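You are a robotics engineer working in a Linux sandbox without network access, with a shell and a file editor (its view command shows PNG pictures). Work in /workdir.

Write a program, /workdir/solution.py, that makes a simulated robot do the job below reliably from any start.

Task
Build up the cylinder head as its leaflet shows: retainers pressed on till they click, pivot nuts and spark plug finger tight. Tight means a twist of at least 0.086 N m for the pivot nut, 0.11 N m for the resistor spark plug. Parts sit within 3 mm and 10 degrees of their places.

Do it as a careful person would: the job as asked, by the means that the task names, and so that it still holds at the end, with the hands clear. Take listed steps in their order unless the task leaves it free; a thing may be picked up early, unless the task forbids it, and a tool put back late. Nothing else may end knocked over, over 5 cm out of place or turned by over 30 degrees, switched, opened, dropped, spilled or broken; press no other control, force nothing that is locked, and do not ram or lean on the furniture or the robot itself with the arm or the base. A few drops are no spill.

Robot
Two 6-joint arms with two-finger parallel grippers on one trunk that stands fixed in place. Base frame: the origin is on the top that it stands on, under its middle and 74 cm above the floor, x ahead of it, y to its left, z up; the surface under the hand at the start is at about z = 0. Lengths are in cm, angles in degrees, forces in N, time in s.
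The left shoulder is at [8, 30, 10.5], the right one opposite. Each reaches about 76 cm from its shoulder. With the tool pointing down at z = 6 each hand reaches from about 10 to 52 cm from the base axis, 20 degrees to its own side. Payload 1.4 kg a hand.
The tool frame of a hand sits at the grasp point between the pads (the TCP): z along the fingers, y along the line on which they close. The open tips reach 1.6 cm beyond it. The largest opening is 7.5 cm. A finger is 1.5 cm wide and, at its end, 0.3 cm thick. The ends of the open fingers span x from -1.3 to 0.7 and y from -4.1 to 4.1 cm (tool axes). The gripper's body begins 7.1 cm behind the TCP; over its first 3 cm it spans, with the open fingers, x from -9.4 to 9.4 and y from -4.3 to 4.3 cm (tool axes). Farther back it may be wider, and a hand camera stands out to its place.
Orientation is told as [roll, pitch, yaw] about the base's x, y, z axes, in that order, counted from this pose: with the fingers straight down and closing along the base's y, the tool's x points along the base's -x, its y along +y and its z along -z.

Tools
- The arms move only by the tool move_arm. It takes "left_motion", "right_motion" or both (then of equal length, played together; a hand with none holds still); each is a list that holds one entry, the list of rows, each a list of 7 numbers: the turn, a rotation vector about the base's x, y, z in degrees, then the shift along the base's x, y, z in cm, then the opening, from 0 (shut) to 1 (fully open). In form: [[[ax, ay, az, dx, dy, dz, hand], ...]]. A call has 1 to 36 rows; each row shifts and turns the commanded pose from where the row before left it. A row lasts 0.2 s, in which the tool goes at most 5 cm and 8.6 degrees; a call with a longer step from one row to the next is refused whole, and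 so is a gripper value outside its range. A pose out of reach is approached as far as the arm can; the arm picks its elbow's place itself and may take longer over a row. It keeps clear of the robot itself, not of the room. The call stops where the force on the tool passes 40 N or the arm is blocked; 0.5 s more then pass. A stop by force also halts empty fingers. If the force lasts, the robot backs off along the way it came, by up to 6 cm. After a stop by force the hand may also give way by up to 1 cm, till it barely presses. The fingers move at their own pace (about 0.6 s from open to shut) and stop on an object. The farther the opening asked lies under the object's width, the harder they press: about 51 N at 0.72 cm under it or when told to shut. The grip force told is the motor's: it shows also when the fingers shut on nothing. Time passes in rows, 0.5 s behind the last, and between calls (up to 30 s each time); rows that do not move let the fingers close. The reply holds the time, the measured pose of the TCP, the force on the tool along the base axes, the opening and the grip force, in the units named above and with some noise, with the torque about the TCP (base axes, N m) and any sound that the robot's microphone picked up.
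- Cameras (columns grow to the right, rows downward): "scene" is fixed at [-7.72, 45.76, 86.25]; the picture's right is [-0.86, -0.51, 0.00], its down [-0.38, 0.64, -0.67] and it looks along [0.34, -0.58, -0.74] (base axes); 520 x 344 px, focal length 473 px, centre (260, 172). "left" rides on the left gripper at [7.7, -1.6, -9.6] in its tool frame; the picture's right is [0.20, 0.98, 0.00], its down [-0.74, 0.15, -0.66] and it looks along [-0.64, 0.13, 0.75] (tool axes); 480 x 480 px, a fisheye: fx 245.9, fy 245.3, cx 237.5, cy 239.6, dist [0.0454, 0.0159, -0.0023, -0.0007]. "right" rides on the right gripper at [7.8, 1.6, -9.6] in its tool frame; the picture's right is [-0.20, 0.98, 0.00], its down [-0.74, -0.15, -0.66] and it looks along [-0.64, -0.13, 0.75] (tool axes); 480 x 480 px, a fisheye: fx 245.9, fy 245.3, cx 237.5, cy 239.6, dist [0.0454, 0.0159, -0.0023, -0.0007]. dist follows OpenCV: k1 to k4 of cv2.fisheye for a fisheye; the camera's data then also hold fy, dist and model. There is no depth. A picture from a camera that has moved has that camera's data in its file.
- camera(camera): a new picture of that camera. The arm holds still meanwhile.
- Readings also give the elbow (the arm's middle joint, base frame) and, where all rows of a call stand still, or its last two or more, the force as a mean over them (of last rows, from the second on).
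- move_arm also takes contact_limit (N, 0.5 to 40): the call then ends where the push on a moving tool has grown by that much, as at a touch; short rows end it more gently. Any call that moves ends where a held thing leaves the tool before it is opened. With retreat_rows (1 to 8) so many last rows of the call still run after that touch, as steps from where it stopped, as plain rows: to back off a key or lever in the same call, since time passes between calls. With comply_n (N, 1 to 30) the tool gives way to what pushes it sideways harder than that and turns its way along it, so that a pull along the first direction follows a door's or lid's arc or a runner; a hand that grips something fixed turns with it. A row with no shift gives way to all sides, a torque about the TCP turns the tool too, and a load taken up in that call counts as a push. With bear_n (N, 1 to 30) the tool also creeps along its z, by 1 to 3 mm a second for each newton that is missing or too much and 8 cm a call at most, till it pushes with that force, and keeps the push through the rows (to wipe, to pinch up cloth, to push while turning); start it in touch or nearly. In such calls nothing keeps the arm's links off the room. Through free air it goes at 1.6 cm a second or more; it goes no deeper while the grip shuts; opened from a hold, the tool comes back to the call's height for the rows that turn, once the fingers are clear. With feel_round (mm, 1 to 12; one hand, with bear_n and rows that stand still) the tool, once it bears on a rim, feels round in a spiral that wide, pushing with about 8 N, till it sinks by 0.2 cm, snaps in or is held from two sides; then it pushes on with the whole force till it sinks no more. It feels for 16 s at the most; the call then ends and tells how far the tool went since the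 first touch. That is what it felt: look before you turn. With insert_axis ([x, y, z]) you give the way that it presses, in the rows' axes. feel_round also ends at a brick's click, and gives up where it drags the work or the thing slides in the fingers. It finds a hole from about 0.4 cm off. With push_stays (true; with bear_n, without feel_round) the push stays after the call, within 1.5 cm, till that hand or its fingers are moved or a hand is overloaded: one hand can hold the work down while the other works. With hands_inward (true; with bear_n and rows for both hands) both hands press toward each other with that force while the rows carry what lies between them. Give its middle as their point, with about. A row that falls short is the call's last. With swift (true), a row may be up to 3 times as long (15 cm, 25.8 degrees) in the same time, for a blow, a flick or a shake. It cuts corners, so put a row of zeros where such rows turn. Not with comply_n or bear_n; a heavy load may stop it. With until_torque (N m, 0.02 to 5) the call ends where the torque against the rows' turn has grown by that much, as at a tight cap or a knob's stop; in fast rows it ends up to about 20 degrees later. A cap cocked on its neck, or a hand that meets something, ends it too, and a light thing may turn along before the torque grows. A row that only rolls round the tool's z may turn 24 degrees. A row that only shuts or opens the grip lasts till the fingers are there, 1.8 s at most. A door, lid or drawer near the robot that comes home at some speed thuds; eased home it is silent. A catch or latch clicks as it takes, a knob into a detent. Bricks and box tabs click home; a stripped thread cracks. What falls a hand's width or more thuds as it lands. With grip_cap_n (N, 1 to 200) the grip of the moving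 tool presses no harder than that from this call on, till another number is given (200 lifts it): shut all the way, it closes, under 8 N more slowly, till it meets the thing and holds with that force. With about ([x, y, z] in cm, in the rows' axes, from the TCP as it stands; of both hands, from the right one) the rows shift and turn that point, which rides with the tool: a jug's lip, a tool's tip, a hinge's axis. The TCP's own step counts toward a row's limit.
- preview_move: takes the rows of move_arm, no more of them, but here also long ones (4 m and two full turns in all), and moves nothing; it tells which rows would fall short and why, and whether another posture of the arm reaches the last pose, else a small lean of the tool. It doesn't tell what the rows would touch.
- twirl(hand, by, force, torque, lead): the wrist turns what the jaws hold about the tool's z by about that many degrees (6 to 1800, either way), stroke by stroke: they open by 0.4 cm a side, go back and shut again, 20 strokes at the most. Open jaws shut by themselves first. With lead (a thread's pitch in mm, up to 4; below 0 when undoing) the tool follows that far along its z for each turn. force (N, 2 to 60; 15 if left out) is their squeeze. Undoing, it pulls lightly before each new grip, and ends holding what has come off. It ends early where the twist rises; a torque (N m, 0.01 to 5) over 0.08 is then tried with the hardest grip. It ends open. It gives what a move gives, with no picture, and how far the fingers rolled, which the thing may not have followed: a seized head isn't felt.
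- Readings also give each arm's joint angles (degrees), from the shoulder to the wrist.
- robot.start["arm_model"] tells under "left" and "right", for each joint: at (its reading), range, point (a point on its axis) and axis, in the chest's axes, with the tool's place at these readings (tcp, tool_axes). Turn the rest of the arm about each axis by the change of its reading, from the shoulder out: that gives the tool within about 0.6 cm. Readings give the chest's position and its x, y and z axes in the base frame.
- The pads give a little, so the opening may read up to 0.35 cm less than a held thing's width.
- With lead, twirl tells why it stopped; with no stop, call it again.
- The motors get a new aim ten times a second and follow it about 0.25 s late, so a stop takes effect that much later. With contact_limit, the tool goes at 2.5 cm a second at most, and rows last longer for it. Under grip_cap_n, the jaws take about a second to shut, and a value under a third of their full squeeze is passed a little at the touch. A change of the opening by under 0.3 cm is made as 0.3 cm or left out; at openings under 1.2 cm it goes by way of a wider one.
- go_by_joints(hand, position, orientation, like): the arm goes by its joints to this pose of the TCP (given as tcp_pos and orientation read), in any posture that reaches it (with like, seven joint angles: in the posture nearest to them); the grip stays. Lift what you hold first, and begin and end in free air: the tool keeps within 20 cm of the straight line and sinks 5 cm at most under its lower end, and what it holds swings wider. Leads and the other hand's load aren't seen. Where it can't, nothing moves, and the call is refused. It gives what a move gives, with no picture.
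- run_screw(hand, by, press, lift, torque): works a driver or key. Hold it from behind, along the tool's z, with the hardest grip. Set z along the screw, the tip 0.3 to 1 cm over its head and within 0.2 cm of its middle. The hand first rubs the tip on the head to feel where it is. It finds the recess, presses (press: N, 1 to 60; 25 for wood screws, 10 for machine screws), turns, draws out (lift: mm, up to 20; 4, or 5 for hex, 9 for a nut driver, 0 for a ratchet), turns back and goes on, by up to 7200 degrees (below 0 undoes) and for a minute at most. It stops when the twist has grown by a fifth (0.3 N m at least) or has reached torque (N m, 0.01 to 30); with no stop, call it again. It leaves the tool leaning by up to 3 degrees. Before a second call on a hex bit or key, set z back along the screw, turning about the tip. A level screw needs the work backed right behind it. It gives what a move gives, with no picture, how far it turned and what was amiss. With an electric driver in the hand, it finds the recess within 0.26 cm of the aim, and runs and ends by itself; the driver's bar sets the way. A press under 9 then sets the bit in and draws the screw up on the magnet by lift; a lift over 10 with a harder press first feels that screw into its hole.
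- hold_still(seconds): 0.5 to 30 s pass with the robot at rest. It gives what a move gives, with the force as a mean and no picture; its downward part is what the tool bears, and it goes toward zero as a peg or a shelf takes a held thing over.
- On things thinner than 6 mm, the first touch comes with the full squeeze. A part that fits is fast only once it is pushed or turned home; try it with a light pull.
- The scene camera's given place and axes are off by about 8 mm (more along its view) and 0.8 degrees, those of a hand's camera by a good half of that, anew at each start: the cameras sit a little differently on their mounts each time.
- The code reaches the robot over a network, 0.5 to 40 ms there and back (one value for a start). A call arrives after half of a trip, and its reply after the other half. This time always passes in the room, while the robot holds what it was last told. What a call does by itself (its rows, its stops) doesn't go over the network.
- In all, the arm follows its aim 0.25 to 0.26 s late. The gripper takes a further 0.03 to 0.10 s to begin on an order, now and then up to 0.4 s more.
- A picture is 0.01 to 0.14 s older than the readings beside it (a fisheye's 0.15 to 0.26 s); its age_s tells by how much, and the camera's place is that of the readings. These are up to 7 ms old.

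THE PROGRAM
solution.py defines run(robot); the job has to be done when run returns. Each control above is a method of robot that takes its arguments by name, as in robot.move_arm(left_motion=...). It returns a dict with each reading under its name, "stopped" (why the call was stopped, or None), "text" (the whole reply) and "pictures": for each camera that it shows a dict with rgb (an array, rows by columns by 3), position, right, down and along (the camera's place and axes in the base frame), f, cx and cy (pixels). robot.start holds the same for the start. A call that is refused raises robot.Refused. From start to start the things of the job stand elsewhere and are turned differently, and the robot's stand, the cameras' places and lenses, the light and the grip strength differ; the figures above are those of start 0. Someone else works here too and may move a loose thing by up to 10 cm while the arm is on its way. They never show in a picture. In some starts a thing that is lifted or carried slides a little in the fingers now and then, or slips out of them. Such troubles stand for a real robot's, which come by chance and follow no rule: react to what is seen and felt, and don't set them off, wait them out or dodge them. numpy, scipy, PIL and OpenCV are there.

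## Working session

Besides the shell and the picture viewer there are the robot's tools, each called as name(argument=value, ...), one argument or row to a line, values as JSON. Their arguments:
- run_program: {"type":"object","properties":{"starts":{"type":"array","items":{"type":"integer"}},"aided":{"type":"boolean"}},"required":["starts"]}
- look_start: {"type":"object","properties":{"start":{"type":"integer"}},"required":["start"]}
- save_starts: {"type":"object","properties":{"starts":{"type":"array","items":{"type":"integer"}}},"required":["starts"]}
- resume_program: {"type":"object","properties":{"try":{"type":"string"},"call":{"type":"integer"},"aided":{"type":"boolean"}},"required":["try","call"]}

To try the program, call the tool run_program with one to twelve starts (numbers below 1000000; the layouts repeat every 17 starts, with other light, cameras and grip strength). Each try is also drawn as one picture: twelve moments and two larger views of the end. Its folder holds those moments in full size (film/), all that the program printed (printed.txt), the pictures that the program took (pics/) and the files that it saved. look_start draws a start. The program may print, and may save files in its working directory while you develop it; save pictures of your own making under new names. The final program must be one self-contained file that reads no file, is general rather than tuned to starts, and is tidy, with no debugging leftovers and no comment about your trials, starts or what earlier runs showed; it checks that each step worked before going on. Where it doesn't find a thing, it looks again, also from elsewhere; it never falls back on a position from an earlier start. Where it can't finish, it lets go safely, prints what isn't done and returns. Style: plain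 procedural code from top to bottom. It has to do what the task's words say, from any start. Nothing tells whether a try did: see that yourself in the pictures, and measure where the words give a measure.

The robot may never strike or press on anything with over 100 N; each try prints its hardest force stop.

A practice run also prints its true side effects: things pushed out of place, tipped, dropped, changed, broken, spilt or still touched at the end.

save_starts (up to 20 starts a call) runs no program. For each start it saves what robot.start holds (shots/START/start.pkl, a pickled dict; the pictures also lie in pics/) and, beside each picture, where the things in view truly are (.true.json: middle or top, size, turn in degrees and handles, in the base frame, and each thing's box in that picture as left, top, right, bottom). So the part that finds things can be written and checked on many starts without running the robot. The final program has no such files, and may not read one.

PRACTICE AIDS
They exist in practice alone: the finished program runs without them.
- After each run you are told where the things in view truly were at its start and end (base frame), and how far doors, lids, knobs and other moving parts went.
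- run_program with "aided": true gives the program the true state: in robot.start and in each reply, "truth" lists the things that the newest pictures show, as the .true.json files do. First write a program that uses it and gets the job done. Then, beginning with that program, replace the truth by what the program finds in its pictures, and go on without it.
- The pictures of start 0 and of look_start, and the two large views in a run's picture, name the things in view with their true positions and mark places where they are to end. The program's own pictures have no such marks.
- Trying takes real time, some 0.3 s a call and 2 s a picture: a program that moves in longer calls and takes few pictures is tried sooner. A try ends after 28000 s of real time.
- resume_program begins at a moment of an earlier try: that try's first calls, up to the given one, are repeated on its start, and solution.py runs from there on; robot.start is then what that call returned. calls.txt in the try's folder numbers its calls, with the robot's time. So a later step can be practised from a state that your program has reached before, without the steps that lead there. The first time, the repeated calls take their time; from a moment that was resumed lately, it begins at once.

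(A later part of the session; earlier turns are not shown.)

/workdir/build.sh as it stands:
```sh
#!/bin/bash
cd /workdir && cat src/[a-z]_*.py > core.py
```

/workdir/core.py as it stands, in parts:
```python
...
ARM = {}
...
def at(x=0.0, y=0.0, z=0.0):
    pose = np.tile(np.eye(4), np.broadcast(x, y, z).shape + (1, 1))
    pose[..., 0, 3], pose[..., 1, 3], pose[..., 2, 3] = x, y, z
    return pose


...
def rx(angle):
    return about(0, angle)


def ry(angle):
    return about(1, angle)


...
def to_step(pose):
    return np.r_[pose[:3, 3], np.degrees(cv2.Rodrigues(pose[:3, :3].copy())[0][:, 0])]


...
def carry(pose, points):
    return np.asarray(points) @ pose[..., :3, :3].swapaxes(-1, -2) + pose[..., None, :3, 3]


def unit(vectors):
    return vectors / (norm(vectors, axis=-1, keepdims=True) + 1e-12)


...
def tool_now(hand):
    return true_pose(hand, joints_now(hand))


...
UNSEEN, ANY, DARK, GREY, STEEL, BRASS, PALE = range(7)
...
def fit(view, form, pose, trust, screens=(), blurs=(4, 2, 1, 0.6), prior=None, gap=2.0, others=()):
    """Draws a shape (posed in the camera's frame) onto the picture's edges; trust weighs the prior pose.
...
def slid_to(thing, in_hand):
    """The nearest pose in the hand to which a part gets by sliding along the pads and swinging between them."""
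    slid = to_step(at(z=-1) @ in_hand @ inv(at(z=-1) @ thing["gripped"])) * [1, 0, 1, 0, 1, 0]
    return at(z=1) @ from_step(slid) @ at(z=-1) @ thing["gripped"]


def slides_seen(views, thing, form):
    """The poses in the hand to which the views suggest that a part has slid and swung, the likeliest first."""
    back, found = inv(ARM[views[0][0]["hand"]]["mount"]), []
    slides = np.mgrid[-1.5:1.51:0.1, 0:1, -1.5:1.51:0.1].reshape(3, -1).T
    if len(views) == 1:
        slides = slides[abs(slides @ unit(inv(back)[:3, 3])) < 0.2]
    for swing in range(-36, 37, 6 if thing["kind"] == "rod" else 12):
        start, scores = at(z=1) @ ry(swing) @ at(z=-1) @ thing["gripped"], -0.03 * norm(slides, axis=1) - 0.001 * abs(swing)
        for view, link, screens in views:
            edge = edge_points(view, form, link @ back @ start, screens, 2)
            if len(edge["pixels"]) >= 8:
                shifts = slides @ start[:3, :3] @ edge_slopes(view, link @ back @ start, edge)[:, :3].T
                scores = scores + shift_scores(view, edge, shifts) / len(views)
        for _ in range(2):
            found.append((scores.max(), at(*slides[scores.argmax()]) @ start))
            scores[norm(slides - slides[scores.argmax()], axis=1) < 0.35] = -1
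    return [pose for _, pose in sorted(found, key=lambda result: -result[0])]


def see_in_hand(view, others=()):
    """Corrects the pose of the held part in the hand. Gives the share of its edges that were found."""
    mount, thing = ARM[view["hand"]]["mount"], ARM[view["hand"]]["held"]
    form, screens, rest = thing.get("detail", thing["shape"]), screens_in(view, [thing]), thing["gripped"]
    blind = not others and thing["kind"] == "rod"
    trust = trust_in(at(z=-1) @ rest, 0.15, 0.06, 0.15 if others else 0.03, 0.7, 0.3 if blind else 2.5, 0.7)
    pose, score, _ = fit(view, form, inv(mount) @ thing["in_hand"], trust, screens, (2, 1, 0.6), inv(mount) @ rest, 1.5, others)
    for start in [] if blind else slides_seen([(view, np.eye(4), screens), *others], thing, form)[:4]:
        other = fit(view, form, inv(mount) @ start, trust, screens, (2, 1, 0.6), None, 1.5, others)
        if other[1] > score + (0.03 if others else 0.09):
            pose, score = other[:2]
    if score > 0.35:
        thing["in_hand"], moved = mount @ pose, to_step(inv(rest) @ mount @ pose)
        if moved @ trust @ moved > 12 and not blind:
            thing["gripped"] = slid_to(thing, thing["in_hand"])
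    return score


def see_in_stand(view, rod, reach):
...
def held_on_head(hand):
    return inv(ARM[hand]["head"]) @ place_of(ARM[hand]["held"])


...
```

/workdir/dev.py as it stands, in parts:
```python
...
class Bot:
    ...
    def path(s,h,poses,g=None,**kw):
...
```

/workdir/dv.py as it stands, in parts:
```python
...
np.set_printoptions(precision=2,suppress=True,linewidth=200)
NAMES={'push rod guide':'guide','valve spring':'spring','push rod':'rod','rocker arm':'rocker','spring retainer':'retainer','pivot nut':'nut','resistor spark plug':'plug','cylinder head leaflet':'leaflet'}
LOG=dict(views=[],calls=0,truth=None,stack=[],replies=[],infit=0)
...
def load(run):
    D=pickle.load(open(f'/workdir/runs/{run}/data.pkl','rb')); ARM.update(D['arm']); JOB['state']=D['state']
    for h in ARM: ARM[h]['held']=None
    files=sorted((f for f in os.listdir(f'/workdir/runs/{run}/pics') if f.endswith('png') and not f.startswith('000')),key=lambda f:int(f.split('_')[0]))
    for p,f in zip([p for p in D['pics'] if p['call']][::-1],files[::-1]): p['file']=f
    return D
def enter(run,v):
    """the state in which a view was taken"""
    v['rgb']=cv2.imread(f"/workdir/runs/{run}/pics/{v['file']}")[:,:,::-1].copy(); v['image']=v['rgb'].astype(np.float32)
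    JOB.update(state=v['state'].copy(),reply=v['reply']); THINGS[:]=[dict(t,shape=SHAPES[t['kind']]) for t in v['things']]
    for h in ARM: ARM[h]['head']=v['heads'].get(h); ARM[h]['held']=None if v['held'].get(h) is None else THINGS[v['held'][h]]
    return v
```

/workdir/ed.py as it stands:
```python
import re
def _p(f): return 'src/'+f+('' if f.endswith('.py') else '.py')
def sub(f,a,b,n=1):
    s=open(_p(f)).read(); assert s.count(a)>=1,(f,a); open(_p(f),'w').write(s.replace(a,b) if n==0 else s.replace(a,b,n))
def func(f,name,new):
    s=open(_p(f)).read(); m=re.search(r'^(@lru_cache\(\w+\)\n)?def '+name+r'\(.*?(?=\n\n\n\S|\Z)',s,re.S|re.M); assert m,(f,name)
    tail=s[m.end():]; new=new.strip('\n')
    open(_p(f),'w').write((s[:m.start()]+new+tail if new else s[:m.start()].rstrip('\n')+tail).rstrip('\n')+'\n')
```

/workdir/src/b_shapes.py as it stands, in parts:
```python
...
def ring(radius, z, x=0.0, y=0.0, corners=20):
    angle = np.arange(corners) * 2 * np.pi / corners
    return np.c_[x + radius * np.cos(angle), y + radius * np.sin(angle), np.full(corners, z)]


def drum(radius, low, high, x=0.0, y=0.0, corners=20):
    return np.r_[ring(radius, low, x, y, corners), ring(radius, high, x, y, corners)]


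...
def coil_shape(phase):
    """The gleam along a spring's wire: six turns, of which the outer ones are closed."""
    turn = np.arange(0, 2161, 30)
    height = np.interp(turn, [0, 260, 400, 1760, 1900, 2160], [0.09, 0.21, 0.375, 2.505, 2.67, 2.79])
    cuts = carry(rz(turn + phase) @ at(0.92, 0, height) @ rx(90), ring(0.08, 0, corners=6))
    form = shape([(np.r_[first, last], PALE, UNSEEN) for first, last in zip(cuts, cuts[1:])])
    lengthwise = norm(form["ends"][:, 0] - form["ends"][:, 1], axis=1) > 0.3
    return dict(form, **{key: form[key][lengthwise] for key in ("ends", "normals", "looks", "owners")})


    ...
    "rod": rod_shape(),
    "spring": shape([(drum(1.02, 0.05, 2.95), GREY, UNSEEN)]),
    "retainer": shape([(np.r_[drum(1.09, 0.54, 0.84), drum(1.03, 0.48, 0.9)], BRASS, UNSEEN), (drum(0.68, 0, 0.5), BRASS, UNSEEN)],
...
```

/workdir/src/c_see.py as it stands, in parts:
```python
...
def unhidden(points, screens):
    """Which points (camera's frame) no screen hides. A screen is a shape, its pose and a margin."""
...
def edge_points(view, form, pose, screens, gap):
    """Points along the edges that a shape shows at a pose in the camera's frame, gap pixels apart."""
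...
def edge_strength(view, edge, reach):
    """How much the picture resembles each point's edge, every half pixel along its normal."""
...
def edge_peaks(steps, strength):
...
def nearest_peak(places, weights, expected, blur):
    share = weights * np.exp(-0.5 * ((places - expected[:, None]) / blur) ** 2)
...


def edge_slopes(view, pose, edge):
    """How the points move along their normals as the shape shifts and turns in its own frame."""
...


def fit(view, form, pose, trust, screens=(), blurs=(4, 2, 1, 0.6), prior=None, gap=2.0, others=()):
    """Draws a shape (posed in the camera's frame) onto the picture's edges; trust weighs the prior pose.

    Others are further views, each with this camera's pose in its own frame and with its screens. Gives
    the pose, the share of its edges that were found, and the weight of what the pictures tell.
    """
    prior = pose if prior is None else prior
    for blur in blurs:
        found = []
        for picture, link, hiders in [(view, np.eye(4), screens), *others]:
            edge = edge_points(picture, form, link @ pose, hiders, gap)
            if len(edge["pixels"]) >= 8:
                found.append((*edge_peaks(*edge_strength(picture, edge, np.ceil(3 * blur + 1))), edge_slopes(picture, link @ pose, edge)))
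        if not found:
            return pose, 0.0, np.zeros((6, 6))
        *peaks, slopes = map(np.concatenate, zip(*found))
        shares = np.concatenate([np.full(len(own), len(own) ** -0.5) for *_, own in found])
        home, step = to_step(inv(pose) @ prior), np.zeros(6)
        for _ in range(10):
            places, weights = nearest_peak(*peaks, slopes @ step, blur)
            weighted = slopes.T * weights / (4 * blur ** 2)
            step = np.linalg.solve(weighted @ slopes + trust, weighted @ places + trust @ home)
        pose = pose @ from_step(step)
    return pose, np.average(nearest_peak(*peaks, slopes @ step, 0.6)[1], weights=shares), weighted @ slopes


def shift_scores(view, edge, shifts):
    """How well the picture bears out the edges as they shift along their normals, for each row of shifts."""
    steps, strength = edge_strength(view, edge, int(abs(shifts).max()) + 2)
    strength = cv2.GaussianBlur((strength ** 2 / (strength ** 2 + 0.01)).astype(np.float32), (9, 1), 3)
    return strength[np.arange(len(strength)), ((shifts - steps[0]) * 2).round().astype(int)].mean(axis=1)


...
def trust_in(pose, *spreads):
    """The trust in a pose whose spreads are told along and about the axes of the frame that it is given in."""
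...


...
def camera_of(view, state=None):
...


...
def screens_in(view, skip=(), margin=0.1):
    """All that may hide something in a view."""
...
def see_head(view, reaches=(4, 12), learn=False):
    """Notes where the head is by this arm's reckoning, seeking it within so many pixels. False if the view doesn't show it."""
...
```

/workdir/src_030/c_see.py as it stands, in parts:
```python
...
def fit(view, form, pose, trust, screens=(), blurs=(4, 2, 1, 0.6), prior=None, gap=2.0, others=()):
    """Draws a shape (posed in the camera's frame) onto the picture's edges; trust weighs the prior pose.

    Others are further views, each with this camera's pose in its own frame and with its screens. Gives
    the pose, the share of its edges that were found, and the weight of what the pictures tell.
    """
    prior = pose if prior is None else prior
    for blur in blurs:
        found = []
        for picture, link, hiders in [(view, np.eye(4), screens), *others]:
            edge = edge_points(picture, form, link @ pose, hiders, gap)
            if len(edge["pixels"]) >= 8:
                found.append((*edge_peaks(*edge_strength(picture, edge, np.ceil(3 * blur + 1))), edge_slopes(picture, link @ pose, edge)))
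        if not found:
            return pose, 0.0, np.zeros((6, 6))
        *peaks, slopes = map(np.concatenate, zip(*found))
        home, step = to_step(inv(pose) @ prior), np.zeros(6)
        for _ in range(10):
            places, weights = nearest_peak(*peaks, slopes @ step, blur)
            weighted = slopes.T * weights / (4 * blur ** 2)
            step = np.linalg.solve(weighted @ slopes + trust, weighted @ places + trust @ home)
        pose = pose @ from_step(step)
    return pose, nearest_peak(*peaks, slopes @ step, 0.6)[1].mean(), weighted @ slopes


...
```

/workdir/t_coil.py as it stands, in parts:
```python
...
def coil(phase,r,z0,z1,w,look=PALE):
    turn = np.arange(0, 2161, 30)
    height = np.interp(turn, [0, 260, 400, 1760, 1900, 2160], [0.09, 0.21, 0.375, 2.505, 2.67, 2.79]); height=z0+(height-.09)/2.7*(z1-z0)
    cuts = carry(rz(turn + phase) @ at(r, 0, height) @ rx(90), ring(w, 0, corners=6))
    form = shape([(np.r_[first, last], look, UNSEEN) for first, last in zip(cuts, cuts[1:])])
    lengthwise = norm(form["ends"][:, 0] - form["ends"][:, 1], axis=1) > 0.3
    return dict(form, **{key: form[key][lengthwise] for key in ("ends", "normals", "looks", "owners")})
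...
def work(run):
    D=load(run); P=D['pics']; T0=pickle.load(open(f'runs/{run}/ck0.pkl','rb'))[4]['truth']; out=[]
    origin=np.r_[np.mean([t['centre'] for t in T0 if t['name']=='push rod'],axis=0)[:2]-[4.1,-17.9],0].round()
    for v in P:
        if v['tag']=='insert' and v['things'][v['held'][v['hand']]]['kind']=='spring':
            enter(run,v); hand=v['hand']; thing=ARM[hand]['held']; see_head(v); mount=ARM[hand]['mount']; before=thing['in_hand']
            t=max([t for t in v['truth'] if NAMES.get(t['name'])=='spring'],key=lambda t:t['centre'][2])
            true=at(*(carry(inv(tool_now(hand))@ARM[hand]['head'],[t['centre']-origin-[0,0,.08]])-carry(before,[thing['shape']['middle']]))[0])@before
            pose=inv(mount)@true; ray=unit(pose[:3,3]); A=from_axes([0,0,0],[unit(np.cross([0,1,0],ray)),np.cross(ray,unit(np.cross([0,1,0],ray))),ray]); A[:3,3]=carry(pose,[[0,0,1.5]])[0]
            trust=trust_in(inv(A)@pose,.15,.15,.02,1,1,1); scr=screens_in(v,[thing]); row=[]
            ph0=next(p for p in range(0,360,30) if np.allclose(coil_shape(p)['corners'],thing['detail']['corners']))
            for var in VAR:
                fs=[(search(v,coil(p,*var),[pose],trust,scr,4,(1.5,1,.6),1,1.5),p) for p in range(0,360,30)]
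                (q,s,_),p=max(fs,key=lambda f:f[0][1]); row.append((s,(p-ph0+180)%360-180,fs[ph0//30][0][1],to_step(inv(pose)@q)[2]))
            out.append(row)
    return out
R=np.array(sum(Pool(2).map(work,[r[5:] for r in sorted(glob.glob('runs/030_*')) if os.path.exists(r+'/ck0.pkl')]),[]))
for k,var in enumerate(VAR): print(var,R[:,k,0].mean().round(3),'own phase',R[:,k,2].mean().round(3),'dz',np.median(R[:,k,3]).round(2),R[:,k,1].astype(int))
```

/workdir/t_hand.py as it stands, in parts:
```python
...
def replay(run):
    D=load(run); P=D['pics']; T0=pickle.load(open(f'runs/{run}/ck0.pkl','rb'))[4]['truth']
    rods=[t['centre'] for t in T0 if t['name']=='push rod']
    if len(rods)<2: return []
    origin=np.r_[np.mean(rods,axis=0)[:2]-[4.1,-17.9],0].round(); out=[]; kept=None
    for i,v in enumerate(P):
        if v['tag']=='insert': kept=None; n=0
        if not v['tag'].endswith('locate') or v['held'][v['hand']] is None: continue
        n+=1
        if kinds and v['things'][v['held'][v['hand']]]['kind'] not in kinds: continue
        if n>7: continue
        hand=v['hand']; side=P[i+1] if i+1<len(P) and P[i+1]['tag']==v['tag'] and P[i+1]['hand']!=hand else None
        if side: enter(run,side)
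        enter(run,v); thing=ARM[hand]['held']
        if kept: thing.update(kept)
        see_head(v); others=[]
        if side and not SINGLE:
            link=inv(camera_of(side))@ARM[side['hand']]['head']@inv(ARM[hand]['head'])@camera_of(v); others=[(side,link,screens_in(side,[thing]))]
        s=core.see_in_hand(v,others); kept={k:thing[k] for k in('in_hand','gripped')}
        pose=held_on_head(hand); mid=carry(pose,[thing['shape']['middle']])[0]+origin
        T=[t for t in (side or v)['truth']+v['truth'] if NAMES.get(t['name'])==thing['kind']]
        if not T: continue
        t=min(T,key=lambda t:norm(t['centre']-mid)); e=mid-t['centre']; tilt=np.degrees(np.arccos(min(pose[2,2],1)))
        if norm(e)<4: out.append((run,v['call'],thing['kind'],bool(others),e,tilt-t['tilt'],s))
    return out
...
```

```bash
cd /workdir && sed -i 's/^VAR=.*/VAR=[(.96,.09,2.95,.08),(.99,.09,2.87,.08),(.99,.09,2.95,.08),(1.02,.09,2.9,.08),(.98,.09,2.91,.06),(.98,.09,3.02,.07)]/; s/,R\[:,k,1\].astype(int))/)/' t_coil.py && OMP_NUM_THREADS=1 python t_coil.py 2>&1 | cut -c1-220
```

```text
(0.96, 0.09, 2.95, 0.08) 0.597 own phase 0.587 dz 0.02
(0.99, 0.09, 2.87, 0.08) 0.614 own phase 0.603 dz 0.05
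(0.99, 0.09, 2.95, 0.08) 0.617 own phase 0.606 dz 0.04
(1.02, 0.09, 2.9, 0.08) 0.632 own phase 0.623 dz 0.07
(0.98, 0.09, 2.91, 0.06) 0.594 own phase 0.583 dz 0.05
(0.98, 0.09, 3.02, 0.07) 0.597 own phase 0.577 dz 0.02
```

```bash
cd /workdir && sed -i 's/^VAR=.*/VAR=[(1.05,.09,2.9,.08),(1.08,.09,2.9,.08),(1.02,.09,2.8,.08),(1.02,.09,2.9,.095),(1.05,.09,2.82,.09)]/' t_coil.py && OMP_NUM_THREADS=1 python t_coil.py 2>&1 | cut -c1-220; cat t_spring5.py | head -40
```

```text
(1.05, 0.09, 2.9, 0.08) 0.631 own phase 0.623 dz 0.07
(1.08, 0.09, 2.9, 0.08) 0.615 own phase 0.602 dz 0.07
(1.02, 0.09, 2.8, 0.08) 0.619 own phase 0.608 dz 0.09
(1.02, 0.09, 2.9, 0.095) 0.634 own phase 0.624 dz 0.07
(1.05, 0.09, 2.82, 0.09) 0.643 own phase 0.631 dz 0.1
from dv import *
import glob
I=[]
for run in sorted(glob.glob('runs/029_*')):
    run=run[5:]; D=load(run); out=[]; P=D['pics']
    for i,v in enumerate(P):
        if v['tag'].endswith('reach_for') and v['fits'] and v['fits'][0][0]=='spring' and len(out)<9:
            old=v['fits'][0]; enter(run,v); o=(camera_of(v)@old[1])[:3,3]; t=min(things_of('spring'),key=lambda t:norm(place_of(t)[:3,3]-o)); v['fits']=[]
            say0=sys.stdout; sys.stdout=open('/dev/null','w'); ok=core.see_on_table(v,t,25); sys.stdout=say0
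            lean=np.degrees(np.arcsin(tool_now(v['hand'])[2,0]*-1))
            out.append(f"{v['call']} l{lean:.0f} z{t['pose'][2,3]:.1f} {o[:2]}>{t['pose'][:2,3]} {old[2]:.2f}>{max(f[2] for f in v['fits'][1:]):.2f}{'' if ok else ' NO'}")
            if len(out) in (2,):
                pose=inv(camera_of(v))@t['pose']; R=40; c=to_pixels(v,carry(pose,[[0,0,1.5]]))[0].clip(R,480-R).astype(int)
                im=v['rgb'][c[1]-R:c[1]+R,c[0]-R:c[0]+R,::-1].astype(np.float32); im=cv2.resize((255*(im/np.percentile(im,99.5)).clip(0,1)**.8).astype(np.uint8),(320,320),interpolation=cv2.INTER_CUBIC)
                for p in edge_points(v,SHAPES['spring'],pose,[],2.5)['pixels']: cv2.circle(im,tuple(((p-c+R+.5)*4-.5).round().astype(int).tolist()),1,(0,0,255),-1)
                I.append(im)
    if run[4:] in('start0','start6','start12','start10'): print(run,*out,sep='\n  ')
I=I[:10]; cv2.imwrite('v/a.png',np.vstack([np.hstack(I[:5]),np.hstack(I[5:])]))
```

```bash
cd /workdir && python - <<'E'
from ed import *
sub('b_shapes','[0.09, 0.21, 0.375, 2.505, 2.67, 2.79]','[0.11, 0.23, 0.4, 2.6, 2.77, 2.89]')
sub('b_shapes','at(0.92, 0, height) @ rx(90), ring(0.08,','at(1.03, 0, height) @ rx(90), ring(0.09,')
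sub('b_shapes','drum(1.02, 0.05, 2.95), GREY','drum(1.08, 0.03, 2.97), GREY')
sub('c_see','''        shares = np.concatenate([np.full(len(own), len(own) ** -0.5) for *_, own in found])
''','')
sub('c_see','np.average(nearest_peak(*peaks, slopes @ step, 0.6)[1], weights=shares)','nearest_peak(*peaks, slopes @ step, 0.6)[1].mean()')
sub('c_see','''def shift_scores(''','''def evidence(views, form, pose):
    """How much the views, as fit takes them, speak for a pose: hidden edges count as if they were found by chance."""
    total = 0
    for view, link, screens in views:
        edge = edge_points(view, form, link @ pose, [], 1.5)
        shown = unhidden(carry(link @ pose, edge["points"]), screens)
        if shown.sum() >= 8:
            found = nearest_peak(*edge_peaks(*edge_strength(view, edge, 3)), np.zeros(len(shown)), 0.6)[1]
            total += (shown * (found - 0.35)).mean()
    return total


def shift_scores(''')
func('g_handle','slides_seen','''def slides_seen(views, thing, form):
    """The poses in the hand to which the views suggest that a part has slid and swung, the likeliest first."""
    back, found = inv(ARM[views[0][0]["hand"]]["mount"]), []
    slides = np.mgrid[-1.5:1.51:0.1, 0:1, -1.5:1.51:0.1].reshape(3, -1).T
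    if len(views) == 1:
        slides = slides[abs(slides @ unit(inv(back)[:3, 3])) < 0.2]
    for swing in range(-36, 37, 6 if thing["kind"] == "rod" else 12):
        start, scores = at(z=1) @ ry(swing) @ at(z=-1) @ thing["gripped"], -0.05 * norm(slides, axis=1) - 0.002 * abs(swing)
        for number, (view, link, screens) in enumerate(views):
            edge = edge_points(view, form, link @ back @ start, [] if number else screens, 2)
            if len(edge["pixels"]) >= 8:
                scores = scores + shift_scores(view, edge, slides @ start[:3, :3] @ edge_slopes(view, link @ back @ start, edge)[:, :3].T)
        for _ in range(3):
            found.append((scores.max(), at(*slides[scores.argmax()]) @ start))
            scores[norm(slides - slides[scores.argmax()], axis=1) < 0.35] = -1
    return [pose for _, pose in sorted(found, key=lambda result: -result[0])]
''')
func('g_handle','see_in_hand','''def see_in_hand(view, others=()):
    """Corrects the pose of the held part in the hand. Gives how much the views speak for it."""
    mount, thing = ARM[view["hand"]]["mount"], ARM[view["hand"]]["held"]
    form, screens, rest = thing.get("detail", thing["shape"]), screens_in(view, [thing]), thing["gripped"]
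    views, blind, found = [(view, np.eye(4), screens), *others], not others and thing["kind"] == "rod", []
    trust = trust_in(at(z=-1) @ rest, 0.15, 0.06, 0.15 if others else 0.03, 0.7, 0.3 if blind else 2.5, 0.7)
    for start, prior in [(thing["in_hand"], rest)] + [(start, start) for start in slides_seen(views, thing, form)[:0 if blind else 6]]:
        pose = mount @ fit(view, form, inv(mount) @ start, trust, screens, (2, 1, 0.6), inv(mount) @ prior, 1.5, others)[0]
        moved = to_step(at(z=-1) @ pose @ inv(at(z=-1) @ rest))
        doubt = min(0.08 * norm(moved[:3]) + 0.006 * norm(moved[3:]), 0.1) + 0.01 * (prior is not rest)
        found.append((evidence(views, form, inv(mount) @ pose) - doubt, pose))
    merit, pose = max(found, key=lambda result: result[0])
    if merit > 0:
        thing["in_hand"], moved = pose, to_step(inv(rest) @ pose)
        if moved @ trust @ moved > 12 and not blind:
            thing["gripped"] = slid_to(thing, pose)
    return merit
''')
E
./build.sh; time OMP_NUM_THREADS=1 python t_hand.py '030_*' 2>&1 | cut -c1-220
```

```text
guide two 35 bias [-0.01 -0.02 -0.1 ] xy90 0.07 z90 0.06 tilt90 0.9 score [0.19 0.46] bad 0 []
guide one 31 bias [ 0.02  0.01 -0.12] xy90 0.07 z90 0.1 tilt90 1.0 score [0.21 0.34] bad 0 []
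spring two 62 bias [-0.05  0.    0.03] xy90 0.41 z90 0.4 tilt90 5.6 score [0.12 0.26] bad 10 [('0_start27', 150), ('0_start29', 192), ('0_start29', 195)]
spring one 51 bias [-0.07  0.01  0.03] xy90 0.32 z90 0.34 tilt90 2.8 score [0.08 0.17] bad 6 [('0_start30', 249), ('0_start38', 278), ('0_start38', 284)]
retainer two 24 bias [ 0.02 -0.02 -0.13] xy90 0.39 z90 0.31 tilt90 6.2 score [0.1  0.27] bad 4 [('0_start31', 201), ('0_start35', 208), ('0_start35', 215)]
retainer one 98 bias [-0.12  0.02 -0.01] xy90 0.19 z90 0.15 tilt90 6.2 score [0.14 0.24] bad 11 [('0_start27', 248), ('0_start27', 420), ('0_start27', 426)]
rod two 19 bias [ 0.06  0.01 -0.1 ] xy90 0.13 z90 0.18 tilt90 1.1 score [0.08 0.58] bad 0 []
rod one 88 bias [-0.   -0.03 -0.08] xy90 0.31 z90 0.26 tilt90 3.0 score [0.09 0.27] bad 7 [('0_start30', 701), ('0_start30', 702), ('0_start30', 703)]
rocker two 61 bias [-0.03 -0.01 -0.12] xy90 0.14 z90 0.11 tilt90 1.6 score [0.34 0.43] bad 0 []
nut two 26 bias [ 0.    0.   -0.11] xy90 0.09 z90 0.14 tilt90 2.5 score [0.03 0.31] bad 1 [('0_start32', 529)]
nut one 22 bias [-0.    0.03 -0.09] xy90 0.15 z90 0.11 tilt90 4.4 score [0.12 0.2 ] bad 1 [('0_start34', 826)]
plug two 7 bias [-0.01 -0.02 -0.02] xy90 0.08 z90 0.6 tilt90 2.8 score [0.25 0.28] bad 3 [('0_start27', 1101), ('0_start27', 1108), ('0_start27', 1111)]
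plug one 19 bias [0.06 0.02 0.01] xy90 0.21 z90 0.33 tilt90 5.9 score [0.06 0.16] bad 3 [('0_start32', 781), ('0_start34', 951), ('0_start34', 958)]
real	1m47.994s
user	3m25.187s
sys	0m4.952s
```

```bash
cd /workdir && cat > t_hand3.py <<'E'
"""caches candidates of the in-hand fit"""
from dv import *
import glob
from multiprocessing import Pool
def replay(run):
    D=load(run); P=D['pics']; T0=pickle.load(open(f'runs/{run}/ck0.pkl','rb'))[4]['truth']
    rods=[t['centre'] for t in T0 if t['name']=='push rod']
    if len(rods)<2: return []
    origin=np.r_[np.mean(rods,axis=0)[:2]-[4.1,-17.9],0].round(); out=[]; rng=np.random.default_rng(1)
    for i,v in enumerate(P):
        if v['tag']=='insert': n=0
        if not v['tag'].endswith('locate') or v['held'][v['hand']] is None: continue
        n+=1; hand=v['hand']; side=P[i+1] if i+1<len(P) and P[i+1]['tag']==v['tag'] and P[i+1]['hand']!=hand else None
        if n>4 or not side: continue
        enter(run,side); enter(run,v); thing=ARM[hand]['held']; mount=ARM[hand]['mount']; see_head(v)
        if 'gripped' not in thing: thing['gripped']=thing['in_hand']
        if thing['kind']=='spring':
            if 'detail' in thing: thing['detail']=coil_shape(int(round(np.degrees(np.arctan2(*thing['detail']['corners'][:6].mean(0)[1::-1]))/30)*30)%360)
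            else: continue
        link=inv(camera_of(side))@ARM[side['hand']]['head']@inv(ARM[hand]['head'])@camera_of(v); others=[(side,link,screens_in(side,[thing]))]
        T=[t for t in side['truth']+v['truth'] if NAMES.get(t['name'])==thing['kind']]
        if not T: continue
        t=min(T,key=lambda t:norm(t['centre']-origin-carry(held_on_head(hand),[thing['shape']['middle']])[0]))
        if norm(t['centre']-origin-carry(held_on_head(hand),[thing['shape']['middle']])[0])>3: continue
        form,screens=thing.get('detail',thing['shape']),screens_in(v,[thing]); views=[(v,np.eye(4),screens),*others]
        for trial in range(2):
            if trial:
                a=rng.uniform(0,6.28); d=at(*np.array([np.cos(a),0,np.sin(a)])*rng.uniform(.4,1)); thing['gripped']=d@thing['gripped']; thing['in_hand']=d@thing['in_hand']
            rest=thing['gripped']; trust=trust_in(at(z=-1)@rest,.15,.06,.15,.7,2.5,.7); C=[]
            for start,prior in [(thing['in_hand'],rest)]+[(s,s) for s in slides_seen(views,thing,form)[:10]]:
                pose=mount@fit(v,form,inv(mount)@start,trust,screens,(2,1,.6),inv(mount)@prior,1.5,others)[0]; row=[]
                for w,l,s in views:
                    e=edge_points(w,form,l@inv(mount)@pose,[],1.5); sh=unhidden(carry(l@inv(mount)@pose,e['points']),s)
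                    f=nearest_peak(*edge_peaks(*edge_strength(w,e,3)),np.zeros(len(sh)),.6)[1] if len(sh)>3 else np.zeros(len(sh))
                    row+=[len(sh),sh.sum(),(f*sh).sum()]
                m=to_step(at(z=-1)@pose@inv(at(z=-1)@rest)); on=inv(ARM[hand]['head'])@tool_now(hand)@pose
                err=carry(on,[thing['shape']['middle']])[0]+origin-t['centre']+[0,0,0 if thing['kind']=='spring' else .1]
                C.append(row+[norm(m[:3]),norm(m[3:]),norm(err),abs(np.degrees(np.arccos(min(1,on[2,2])))-t['tilt'])])
            out.append((run,v['call'],thing['kind'],trial,np.array(C)))
    return out
R=sum(Pool(2).map(replay,[r[5:] for r in sorted(glob.glob('runs/030_*')+glob.glob('runs/029_*')) if os.path.exists(r+'/ck0.pkl')]),[])
pickle.dump(R,open('hand3.pkl','wb')); print(len(R))
E
time OMP_NUM_THREADS=1 python t_hand3.py 2>&1 | tail -5
cat > t_hand4.py <<'E'
import pickle,numpy as np,itertools
R=pickle.load(open('hand3.pkl','rb')); K=sorted({r[2] for r in R})
bad=lambda c:(c[...,8]>.3)|(c[...,9]>6)
print('n',{k:sum(r[2]==k for r in R)//2 for k in K})
for n in(4,7,11): print('oracle',n,[{k:int(sum(bad(r[4][:n]).all() for r in R if r[2]==k and r[3]==t)) for k in K} for t in(0,1)])
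print('first',{k:int(sum(bad(r[4][0]) for r in R if r[2]==k and r[3]==0)) for k in K})
res=[]
for c,p,w,a,b,cap,m in itertools.product((0,.3,.45,.55),(0,.5,1),(.5,1,2),(0,.03,.08),(.003,.006),(.1,.2),(.005,.03)):
    cnt=np.zeros((2,len(K)),int)
    for _,_,k,t,C in R:
        e=0
        for o,ww in((0,1),(3,w)):
            e=e+ww*(C[:,o+2]/np.maximum(C[:,o+1],1)-c)*(C[:,o+1]/np.maximum(C[:,o],1))**p*(C[:,o+1]>=8)
        e=e*2/(1+w)-np.minimum(a*C[:,6]+b*C[:,7],cap)-m*(np.arange(len(C))>0)
        cnt[t,K.index(k)]+=bad(C[e.argmax()])
    res.append((4*cnt[0].sum()+cnt[1].sum(),(c,p,w,a,b,cap,m),cnt.tolist()))
for r in sorted(res)[:8]: print(*r)
E
python t_hand4.py
```

```text
774
n {'guide': 68, 'nut': 52, 'plug': 15, 'retainer': 64, 'rocker': 80, 'rod': 60, 'spring': 48}
oracle 4 [{'guide': 0, 'nut': 0, 'plug': 1, 'retainer': 1, 'rocker': 0, 'rod': 1, 'spring': 6}, {'guide': 0, 'nut': 5, 'plug': 1, 'retainer': 29, 'rocker': 1, 'rod': 22, 'spring': 14}]
oracle 7 [{'guide': 0, 'nut': 0, 'plug': 0, 'retainer': 1, 'rocker': 0, 'rod': 0, 'spring': 2}, {'guide': 0, 'nut': 4, 'plug': 0, 'retainer': 13, 'rocker': 1, 'rod': 15, 'spring': 12}]
oracle 11 [{'guide': 0, 'nut': 0, 'plug': 0, 'retainer': 0, 'rocker': 0, 'rod': 0, 'spring': 1}, {'guide': 0, 'nut': 3, 'plug': 0, 'retainer': 11, 'rocker': 1, 'rod': 13, 'spring': 12}]
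first {'guide': 0, 'nut': 4, 'plug': 5, 'retainer': 2, 'rocker': 0, 'rod': 3, 'spring': 9}
122 (0.55, 1, 2, 0, 0.006, 0.1, 0.03) [[0, 4, 1, 1, 0, 2, 2], [0, 9, 1, 20, 2, 34, 16]]
122 (0.55, 1, 2, 0, 0.006, 0.2, 0.03) [[0, 4, 1, 1, 0, 2, 2], [0, 9, 1, 20, 2, 34, 16]]
124 (0.55, 1, 2, 0.03, 0.006, 0.2, 0.03) [[0, 4, 1, 0, 0, 2, 2], [0, 9, 2, 21, 2, 37, 17]]
125 (0.55, 1, 2, 0.03, 0.006, 0.1, 0.03) [[0, 4, 1, 0, 0, 2, 2], [0, 10, 2, 21, 2, 37, 17]]
126 (0.55, 1, 2, 0.08, 0.006, 0.2, 0.005) [[0, 6, 1, 2, 0, 1, 1], [0, 8, 2, 21, 2, 32, 17]]
129 (0.55, 1, 1, 0.03, 0.006, 0.1, 0.005) [[0, 6, 2, 1, 0, 2, 2], [0, 10, 3, 20, 1, 28, 15]]
129 (0.55, 1, 1, 0.03, 0.006, 0.2, 0.005) [[0, 6, 2, 1, 0, 2, 2], [0, 10, 3, 20, 1, 28, 15]]
130 (0.55, 1, 2, 0.08, 0.006, 0.1, 0.005) [[0, 6, 1, 2, 0, 1, 1], [0, 11, 2, 23, 2, 32, 16]]
real	3m35.929s
user	6m12.546s
sys	0m21.290s
```

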